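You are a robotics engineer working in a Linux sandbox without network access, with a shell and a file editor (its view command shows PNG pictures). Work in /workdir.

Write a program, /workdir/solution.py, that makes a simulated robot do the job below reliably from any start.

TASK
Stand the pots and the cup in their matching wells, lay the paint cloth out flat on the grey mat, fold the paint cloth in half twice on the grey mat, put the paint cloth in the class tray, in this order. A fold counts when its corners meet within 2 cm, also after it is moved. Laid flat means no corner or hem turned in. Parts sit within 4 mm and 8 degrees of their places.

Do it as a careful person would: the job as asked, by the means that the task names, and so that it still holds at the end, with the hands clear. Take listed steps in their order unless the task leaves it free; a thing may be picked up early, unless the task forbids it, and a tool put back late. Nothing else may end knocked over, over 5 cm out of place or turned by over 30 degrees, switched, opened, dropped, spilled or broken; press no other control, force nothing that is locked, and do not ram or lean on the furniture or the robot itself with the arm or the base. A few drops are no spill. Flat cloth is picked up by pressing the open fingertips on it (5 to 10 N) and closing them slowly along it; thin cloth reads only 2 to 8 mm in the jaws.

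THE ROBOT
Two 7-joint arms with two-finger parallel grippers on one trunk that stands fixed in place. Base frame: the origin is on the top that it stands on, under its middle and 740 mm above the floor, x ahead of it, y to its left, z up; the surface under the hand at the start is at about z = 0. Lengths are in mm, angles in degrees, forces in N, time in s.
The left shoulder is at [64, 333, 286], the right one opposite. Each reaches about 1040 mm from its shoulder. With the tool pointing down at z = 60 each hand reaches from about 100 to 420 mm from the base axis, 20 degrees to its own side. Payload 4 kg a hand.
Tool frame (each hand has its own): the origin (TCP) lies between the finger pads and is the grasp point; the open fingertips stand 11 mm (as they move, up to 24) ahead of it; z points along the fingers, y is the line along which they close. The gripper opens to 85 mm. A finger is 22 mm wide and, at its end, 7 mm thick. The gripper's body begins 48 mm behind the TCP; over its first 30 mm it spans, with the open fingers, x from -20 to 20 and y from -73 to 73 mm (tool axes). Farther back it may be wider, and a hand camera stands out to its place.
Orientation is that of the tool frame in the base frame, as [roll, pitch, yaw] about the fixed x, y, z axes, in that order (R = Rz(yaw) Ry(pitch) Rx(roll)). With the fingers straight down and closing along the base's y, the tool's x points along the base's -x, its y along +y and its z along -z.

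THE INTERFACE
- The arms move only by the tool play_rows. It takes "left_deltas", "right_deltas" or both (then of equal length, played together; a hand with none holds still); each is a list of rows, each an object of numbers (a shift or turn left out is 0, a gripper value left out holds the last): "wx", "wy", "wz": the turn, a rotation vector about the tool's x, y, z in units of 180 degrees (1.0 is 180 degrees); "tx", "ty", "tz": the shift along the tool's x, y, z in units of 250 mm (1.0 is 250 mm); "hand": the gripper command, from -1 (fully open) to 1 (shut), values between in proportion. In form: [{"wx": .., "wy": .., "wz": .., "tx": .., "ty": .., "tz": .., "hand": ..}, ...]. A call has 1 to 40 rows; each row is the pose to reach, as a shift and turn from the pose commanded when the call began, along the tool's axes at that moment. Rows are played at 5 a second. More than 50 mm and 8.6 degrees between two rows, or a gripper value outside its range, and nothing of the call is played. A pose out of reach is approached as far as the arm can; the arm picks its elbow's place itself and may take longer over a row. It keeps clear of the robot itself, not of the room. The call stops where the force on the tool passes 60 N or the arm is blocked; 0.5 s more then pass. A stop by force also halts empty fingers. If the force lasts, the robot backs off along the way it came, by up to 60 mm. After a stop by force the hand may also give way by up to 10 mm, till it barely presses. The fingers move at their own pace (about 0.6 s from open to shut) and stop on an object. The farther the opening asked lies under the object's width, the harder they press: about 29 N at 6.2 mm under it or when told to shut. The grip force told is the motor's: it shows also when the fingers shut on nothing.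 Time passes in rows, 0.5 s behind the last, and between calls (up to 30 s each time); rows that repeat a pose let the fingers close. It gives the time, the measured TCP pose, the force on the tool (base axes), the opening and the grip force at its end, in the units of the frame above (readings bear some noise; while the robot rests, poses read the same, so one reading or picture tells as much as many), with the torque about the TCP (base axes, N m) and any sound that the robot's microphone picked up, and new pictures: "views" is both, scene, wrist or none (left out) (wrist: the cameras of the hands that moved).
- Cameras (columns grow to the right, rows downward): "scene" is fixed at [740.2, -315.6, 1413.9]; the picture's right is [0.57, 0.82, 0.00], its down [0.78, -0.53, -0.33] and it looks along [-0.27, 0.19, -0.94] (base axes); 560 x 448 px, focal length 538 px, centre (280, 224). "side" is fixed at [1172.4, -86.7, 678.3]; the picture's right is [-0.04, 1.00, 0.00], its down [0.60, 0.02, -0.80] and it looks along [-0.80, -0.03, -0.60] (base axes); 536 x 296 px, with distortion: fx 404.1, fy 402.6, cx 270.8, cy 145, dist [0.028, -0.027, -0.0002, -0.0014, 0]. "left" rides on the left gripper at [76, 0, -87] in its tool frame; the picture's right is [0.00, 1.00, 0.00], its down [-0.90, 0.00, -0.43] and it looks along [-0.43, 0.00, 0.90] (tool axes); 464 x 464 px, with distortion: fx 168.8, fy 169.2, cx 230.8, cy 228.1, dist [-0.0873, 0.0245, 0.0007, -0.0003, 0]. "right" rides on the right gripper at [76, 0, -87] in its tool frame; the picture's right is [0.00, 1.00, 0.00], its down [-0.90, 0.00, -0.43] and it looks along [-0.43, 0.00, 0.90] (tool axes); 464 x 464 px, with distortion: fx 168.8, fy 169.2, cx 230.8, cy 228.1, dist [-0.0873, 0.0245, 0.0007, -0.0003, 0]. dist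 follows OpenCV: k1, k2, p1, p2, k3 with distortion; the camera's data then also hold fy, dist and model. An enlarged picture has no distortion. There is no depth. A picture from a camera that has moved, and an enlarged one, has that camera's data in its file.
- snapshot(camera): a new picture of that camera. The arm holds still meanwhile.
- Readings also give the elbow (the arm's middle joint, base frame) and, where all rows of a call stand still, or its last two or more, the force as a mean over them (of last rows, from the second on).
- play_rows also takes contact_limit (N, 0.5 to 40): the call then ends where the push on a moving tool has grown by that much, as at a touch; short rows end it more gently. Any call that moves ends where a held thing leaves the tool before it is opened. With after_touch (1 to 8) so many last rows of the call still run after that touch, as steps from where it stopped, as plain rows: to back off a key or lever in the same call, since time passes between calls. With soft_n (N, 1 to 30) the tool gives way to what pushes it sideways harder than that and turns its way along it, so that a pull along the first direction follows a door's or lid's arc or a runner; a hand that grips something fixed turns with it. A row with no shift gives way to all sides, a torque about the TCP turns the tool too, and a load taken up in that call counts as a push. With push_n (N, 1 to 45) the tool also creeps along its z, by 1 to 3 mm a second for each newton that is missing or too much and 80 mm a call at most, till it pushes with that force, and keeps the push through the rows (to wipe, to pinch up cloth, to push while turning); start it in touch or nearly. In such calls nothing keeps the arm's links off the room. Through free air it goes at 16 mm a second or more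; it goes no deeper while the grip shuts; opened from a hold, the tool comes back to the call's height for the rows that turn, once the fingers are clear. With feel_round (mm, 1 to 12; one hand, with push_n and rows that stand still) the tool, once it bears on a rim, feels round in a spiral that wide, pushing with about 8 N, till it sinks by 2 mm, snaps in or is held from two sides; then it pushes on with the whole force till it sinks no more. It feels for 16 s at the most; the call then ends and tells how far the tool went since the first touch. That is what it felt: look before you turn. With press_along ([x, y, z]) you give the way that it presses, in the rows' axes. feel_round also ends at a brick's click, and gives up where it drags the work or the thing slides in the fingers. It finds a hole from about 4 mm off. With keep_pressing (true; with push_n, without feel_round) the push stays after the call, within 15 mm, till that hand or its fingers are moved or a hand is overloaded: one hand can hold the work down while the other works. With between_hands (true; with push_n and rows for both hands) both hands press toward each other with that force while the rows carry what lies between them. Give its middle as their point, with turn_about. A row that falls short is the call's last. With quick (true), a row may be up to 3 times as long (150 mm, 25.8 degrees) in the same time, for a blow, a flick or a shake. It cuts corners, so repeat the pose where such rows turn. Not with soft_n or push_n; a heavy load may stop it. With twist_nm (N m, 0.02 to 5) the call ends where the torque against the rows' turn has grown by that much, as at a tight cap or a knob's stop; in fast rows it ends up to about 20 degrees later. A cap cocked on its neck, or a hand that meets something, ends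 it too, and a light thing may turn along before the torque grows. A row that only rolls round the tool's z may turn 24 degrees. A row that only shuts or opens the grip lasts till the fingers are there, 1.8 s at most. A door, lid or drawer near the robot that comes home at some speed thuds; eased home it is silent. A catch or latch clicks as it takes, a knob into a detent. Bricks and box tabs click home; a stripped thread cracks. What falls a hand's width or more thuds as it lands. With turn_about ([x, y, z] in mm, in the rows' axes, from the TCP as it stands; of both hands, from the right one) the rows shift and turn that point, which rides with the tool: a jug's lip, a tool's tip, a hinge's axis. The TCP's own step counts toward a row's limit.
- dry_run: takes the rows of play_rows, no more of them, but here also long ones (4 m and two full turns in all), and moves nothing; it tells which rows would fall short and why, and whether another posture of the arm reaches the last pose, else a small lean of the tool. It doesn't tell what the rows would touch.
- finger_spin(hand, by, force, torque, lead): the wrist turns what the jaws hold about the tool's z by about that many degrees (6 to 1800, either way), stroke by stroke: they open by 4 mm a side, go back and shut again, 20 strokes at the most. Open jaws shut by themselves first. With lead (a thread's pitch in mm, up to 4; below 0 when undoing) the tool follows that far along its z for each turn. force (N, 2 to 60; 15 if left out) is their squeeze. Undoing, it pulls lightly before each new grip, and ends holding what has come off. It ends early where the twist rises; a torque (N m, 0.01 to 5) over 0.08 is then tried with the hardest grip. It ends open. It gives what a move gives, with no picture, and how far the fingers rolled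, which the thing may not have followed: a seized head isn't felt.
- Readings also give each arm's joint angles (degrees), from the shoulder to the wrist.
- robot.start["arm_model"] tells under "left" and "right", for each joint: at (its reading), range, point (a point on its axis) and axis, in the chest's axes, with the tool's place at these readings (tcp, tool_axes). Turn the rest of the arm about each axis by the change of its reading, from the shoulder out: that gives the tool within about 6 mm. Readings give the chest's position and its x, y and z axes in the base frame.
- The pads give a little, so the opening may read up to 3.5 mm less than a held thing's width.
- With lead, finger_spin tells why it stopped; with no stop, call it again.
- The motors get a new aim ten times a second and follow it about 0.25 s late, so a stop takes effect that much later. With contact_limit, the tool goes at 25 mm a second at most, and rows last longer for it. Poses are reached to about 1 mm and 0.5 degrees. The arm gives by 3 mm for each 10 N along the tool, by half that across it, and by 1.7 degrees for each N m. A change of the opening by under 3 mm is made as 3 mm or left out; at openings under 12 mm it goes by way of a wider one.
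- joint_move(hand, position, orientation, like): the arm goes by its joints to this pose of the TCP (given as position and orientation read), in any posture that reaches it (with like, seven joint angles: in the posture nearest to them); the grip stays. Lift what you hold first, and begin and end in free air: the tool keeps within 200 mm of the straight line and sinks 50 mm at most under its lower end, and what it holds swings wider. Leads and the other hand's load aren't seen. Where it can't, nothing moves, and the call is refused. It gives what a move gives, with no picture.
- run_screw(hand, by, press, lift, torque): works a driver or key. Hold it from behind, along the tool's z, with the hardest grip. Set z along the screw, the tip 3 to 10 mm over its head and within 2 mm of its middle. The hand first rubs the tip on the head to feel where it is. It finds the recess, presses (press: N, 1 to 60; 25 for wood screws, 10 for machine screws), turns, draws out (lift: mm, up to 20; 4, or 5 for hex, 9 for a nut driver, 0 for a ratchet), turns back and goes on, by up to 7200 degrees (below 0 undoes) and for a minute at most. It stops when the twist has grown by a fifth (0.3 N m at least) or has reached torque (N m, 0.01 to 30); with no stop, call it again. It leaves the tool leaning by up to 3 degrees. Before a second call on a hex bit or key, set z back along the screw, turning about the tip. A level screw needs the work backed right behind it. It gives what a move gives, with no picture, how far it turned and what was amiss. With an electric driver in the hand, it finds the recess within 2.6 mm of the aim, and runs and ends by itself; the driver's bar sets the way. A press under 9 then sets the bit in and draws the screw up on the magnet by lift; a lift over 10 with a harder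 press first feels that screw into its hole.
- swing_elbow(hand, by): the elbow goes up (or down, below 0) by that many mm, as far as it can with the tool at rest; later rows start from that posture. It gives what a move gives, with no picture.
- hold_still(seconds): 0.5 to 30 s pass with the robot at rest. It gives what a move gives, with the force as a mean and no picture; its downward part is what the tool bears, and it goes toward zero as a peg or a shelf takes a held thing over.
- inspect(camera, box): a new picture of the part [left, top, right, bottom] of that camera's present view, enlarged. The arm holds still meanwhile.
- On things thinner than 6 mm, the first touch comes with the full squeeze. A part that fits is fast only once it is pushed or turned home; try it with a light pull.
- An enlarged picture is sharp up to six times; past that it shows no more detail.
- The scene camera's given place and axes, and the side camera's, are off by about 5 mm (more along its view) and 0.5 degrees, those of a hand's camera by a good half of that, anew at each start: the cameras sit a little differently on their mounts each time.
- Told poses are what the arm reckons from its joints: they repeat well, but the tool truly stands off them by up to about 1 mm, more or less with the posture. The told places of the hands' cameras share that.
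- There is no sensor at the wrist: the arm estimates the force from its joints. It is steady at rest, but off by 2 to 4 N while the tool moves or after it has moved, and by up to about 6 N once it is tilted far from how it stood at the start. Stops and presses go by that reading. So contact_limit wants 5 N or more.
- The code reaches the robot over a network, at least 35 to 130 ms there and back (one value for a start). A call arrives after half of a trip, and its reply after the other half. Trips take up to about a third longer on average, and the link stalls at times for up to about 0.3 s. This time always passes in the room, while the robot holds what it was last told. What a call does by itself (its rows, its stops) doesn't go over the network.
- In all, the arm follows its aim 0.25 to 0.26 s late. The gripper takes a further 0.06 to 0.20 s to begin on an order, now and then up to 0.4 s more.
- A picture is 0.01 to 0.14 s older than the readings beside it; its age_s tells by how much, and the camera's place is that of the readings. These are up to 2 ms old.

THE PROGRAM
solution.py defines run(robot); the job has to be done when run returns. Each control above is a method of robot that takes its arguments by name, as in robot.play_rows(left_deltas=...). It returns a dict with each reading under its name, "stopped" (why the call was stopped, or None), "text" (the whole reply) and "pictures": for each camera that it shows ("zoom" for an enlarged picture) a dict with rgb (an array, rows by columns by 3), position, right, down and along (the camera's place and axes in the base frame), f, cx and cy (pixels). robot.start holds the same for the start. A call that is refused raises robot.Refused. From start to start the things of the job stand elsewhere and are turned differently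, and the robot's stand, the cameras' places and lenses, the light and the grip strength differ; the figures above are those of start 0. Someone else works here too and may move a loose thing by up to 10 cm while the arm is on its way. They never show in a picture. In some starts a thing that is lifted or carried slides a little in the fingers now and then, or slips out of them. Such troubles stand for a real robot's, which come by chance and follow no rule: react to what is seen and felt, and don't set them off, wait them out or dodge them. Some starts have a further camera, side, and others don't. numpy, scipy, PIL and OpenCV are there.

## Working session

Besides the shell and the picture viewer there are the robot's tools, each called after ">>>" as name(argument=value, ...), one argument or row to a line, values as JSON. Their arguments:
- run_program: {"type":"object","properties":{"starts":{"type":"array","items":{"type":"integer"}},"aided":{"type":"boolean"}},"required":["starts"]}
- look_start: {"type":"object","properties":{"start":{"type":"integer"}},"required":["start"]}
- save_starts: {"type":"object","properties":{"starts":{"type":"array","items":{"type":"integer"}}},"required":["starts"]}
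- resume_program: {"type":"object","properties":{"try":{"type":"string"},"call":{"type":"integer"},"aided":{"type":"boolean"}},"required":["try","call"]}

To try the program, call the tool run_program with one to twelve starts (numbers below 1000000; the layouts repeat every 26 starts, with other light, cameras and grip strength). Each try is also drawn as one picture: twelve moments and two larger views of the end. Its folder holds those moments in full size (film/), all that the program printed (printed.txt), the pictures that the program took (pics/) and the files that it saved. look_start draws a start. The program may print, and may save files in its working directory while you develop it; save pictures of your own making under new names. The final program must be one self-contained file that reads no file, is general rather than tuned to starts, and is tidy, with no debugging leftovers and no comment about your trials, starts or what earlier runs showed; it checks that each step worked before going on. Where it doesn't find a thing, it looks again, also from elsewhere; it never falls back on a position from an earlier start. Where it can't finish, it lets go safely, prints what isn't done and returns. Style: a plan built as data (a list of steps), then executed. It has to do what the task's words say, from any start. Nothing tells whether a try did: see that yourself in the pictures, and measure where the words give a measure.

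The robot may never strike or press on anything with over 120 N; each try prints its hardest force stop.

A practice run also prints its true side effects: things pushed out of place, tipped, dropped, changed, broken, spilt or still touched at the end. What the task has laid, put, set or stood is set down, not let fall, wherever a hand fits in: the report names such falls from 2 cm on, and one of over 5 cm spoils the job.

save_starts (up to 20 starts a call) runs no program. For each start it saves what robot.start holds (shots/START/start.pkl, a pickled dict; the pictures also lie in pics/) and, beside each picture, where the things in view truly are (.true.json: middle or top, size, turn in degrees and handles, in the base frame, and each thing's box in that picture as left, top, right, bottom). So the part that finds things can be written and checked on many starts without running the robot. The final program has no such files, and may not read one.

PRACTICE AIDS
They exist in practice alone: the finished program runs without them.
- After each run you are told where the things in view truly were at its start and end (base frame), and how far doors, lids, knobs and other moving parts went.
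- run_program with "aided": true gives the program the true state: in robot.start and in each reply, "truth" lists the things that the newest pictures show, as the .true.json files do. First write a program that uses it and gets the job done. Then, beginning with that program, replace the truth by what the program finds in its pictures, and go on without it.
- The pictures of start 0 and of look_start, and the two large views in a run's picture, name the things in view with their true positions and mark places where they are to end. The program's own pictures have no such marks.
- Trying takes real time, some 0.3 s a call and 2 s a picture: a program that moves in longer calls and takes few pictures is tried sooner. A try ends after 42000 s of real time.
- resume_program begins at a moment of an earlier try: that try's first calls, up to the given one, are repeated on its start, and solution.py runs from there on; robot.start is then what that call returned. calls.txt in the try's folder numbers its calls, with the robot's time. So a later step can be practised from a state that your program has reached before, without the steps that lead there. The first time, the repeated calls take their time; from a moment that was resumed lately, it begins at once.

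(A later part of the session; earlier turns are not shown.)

View /workdir/v/r051_327.png

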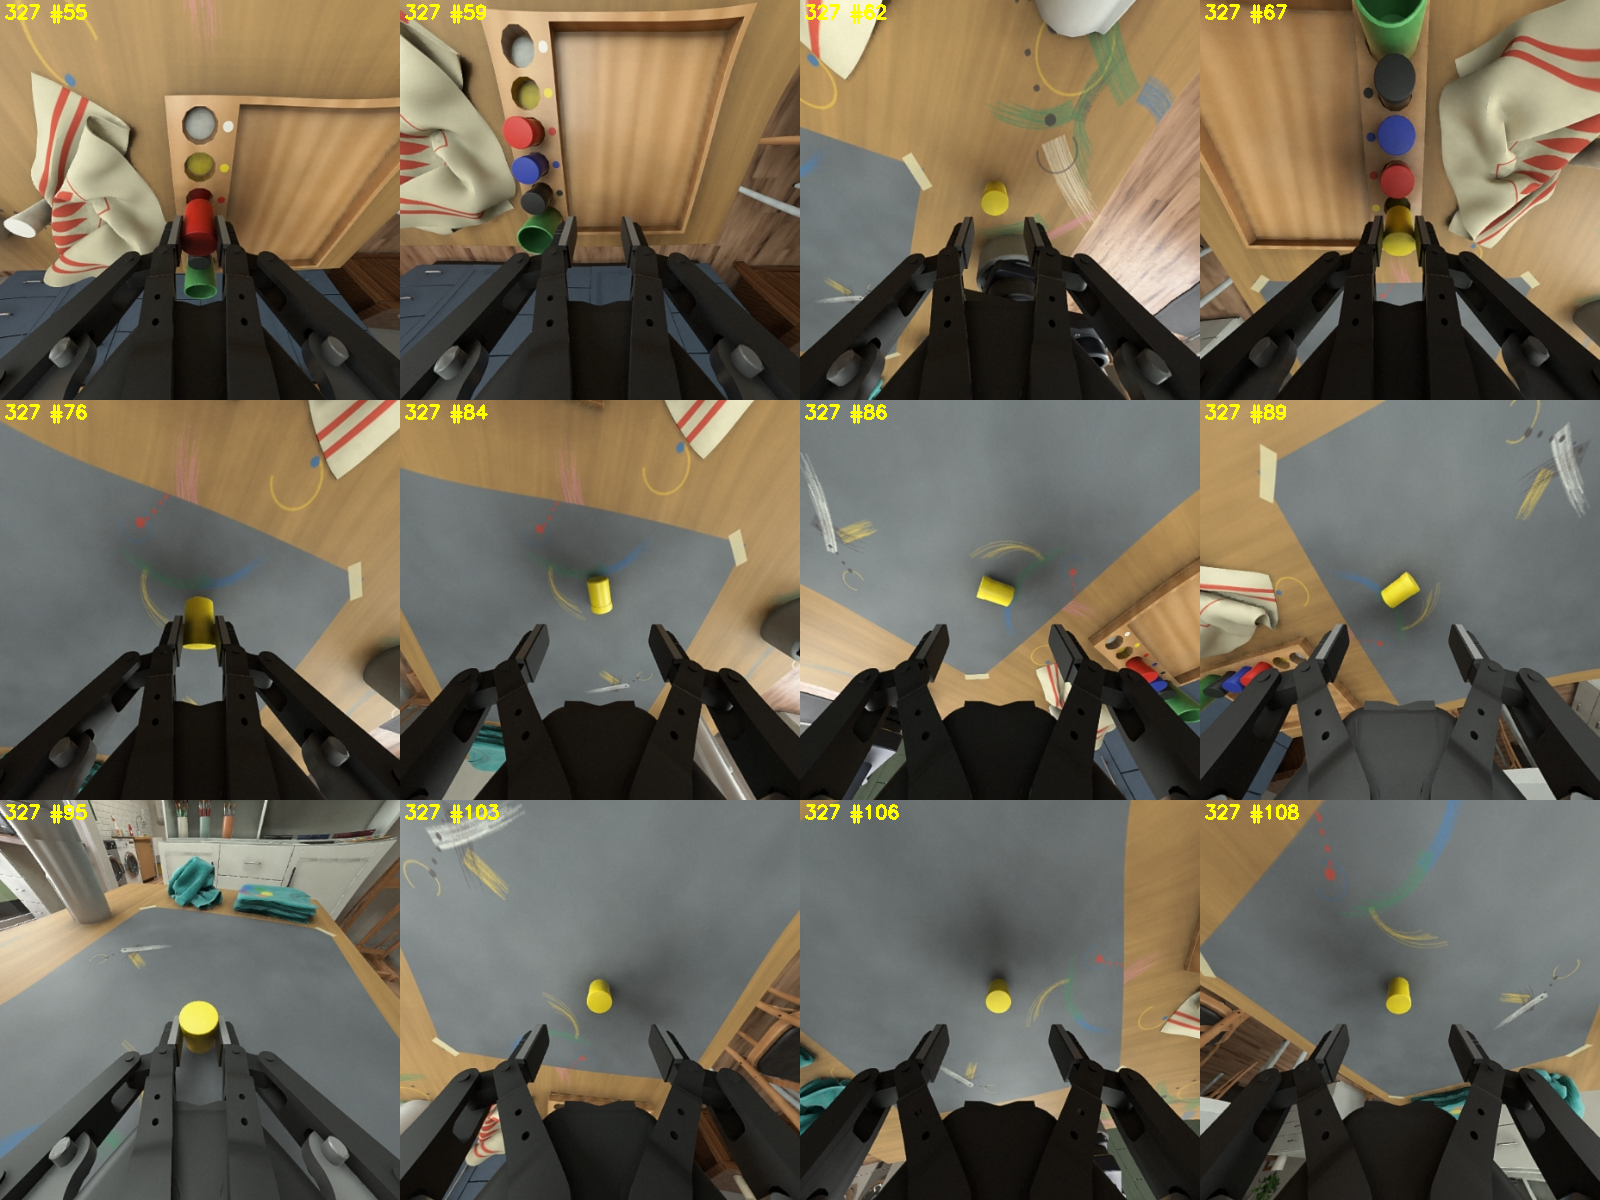

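View /workdir/v/r051_313.png

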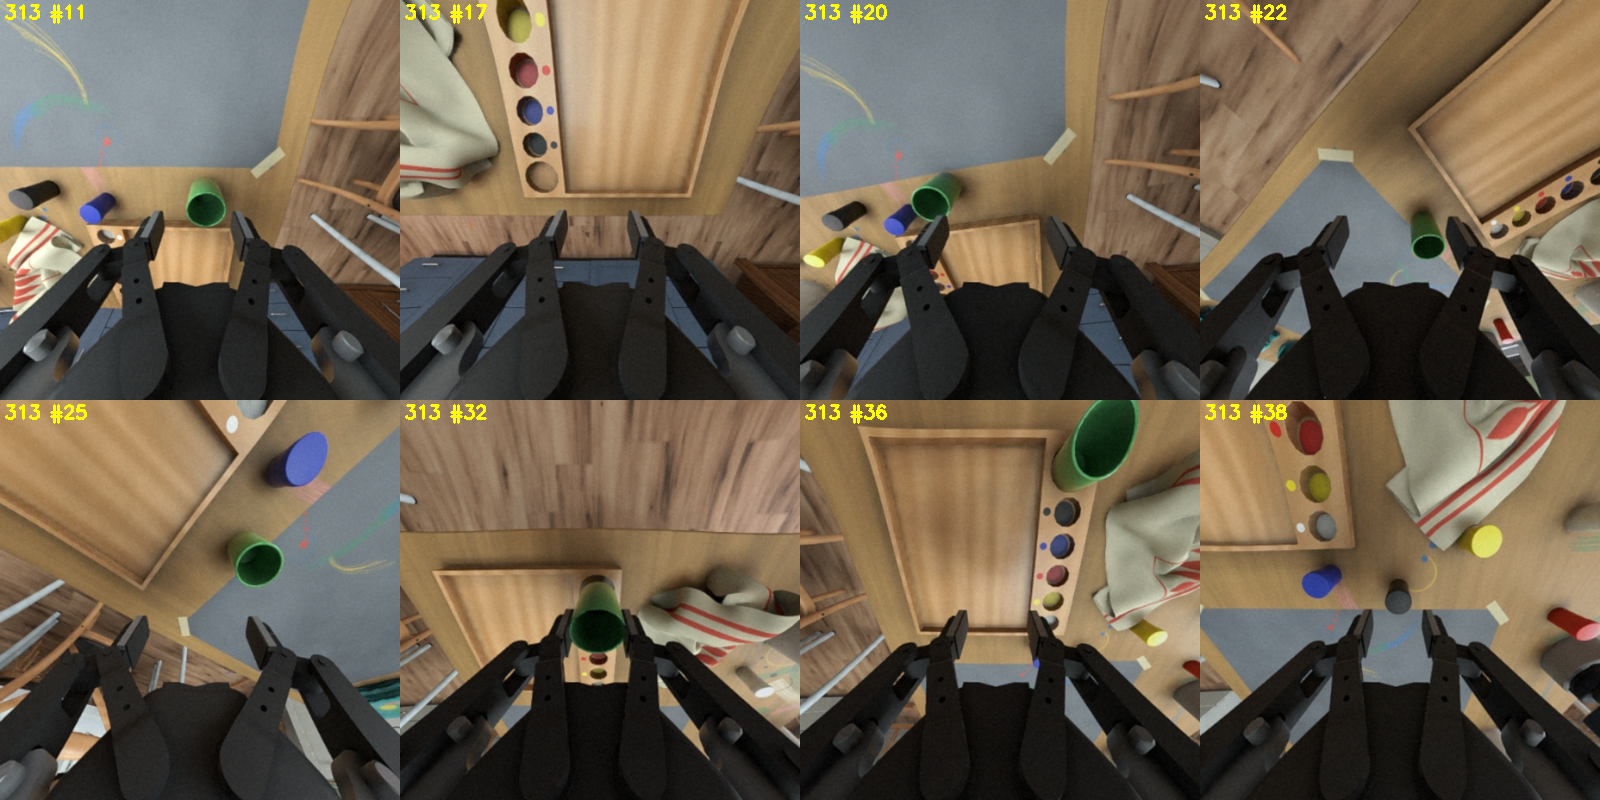

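```bash
cd /workdir && cmp solution.py final_051.py && echo unchanged; grep -n "^import\|^from" solution.py; echo "-- suspicious:"; grep -n -i "open(\|pickle\|truth\|imwrite\|imread\|#D\|debug\|todo\|earlier run\|start [0-9]\|time\.sleep" solution.py; echo "-- comments:"; grep -n "#" solution.py | cut -c1-140; echo "-- prints:"; grep -n "print(" solution.py; python3 - <<'E'
import cv2, numpy as np, glob
ims=[]
for d in sorted(glob.glob('runs/051_start*')):
    im=cv2.imread(sorted(glob.glob(d+'/film/11_*.png'))[0]); im=cv2.resize(im,(440,int(440*im.shape[0]/im.shape[1]))); cv2.putText(im,d[-3:],(4,18),0,0.6,(0,255,255),2); ims.append(im)
cv2.imwrite('v/r051_end.png',np.vstack([np.hstack(ims[i:i+4]) for i in (0,4,8)]))
E
```

```text
unchanged
6:import collections
7:import copy
8:import functools
9:import itertools
10:import math
12:import cv2
13:import numpy as np
14:from scipy import ndimage, optimize
15:from scipy.spatial.transform import Rotation
-- suspicious:
-- comments:
18:# ---- Poses and motion ------------------------------------------------------------------------------------------------
282:# ---- Pictures --------------------------------------------------------------------------------------------------------
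405:# ---- Seeing the tray, the pots and the cup ---------------------------------------------------------------------------
664:# ---- Handling the pots and the cup -----------------------------------------------------------------------------------
675:SAG = 18  # how far a vessel may slide down in the fingers
676:SEAT_SLACK, STOOD_SLACK = 4, 8  # how far off its well a vessel may look: when just set down, and later on
1121:# ---- Seeing the cloth and the mat ------------------------------------------------------------------------------------
1367:# ---- Handling cloth --------------------------------------------------------------------------------------------------
1686:# ---- Working the cloth -----------------------------------------------------------------------------------------------
2198:# ---- The plan --------------------------------------------------------------------------------------------------------
-- prints:
166:        print(f"{self.now['t']:6.1f} s  {text}")
```

View /workdir/v/r051_end.png

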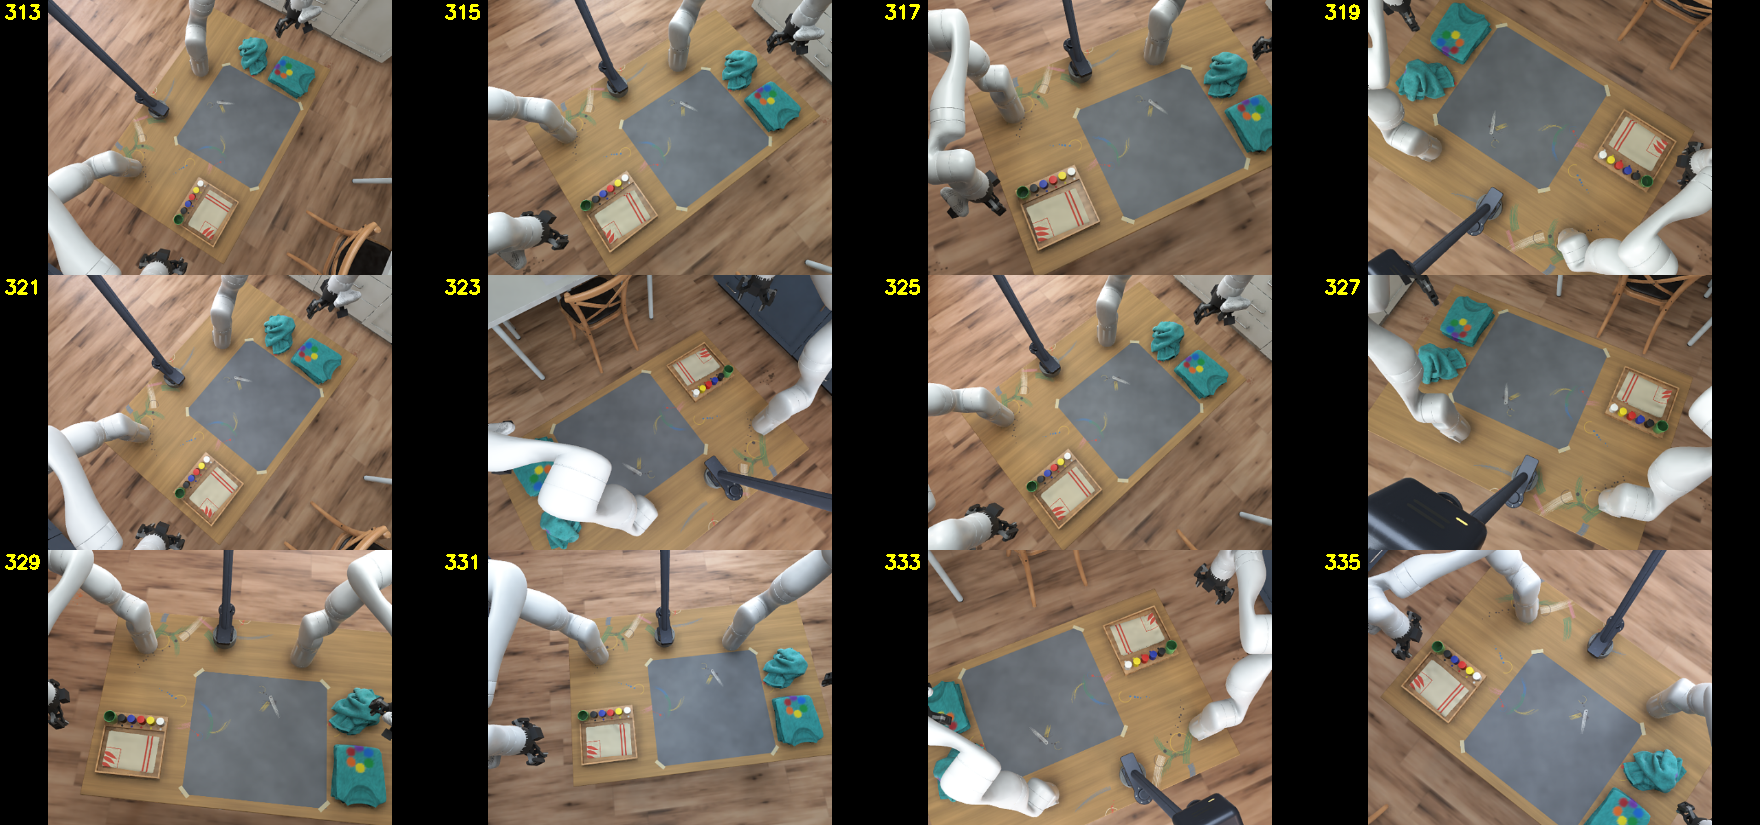

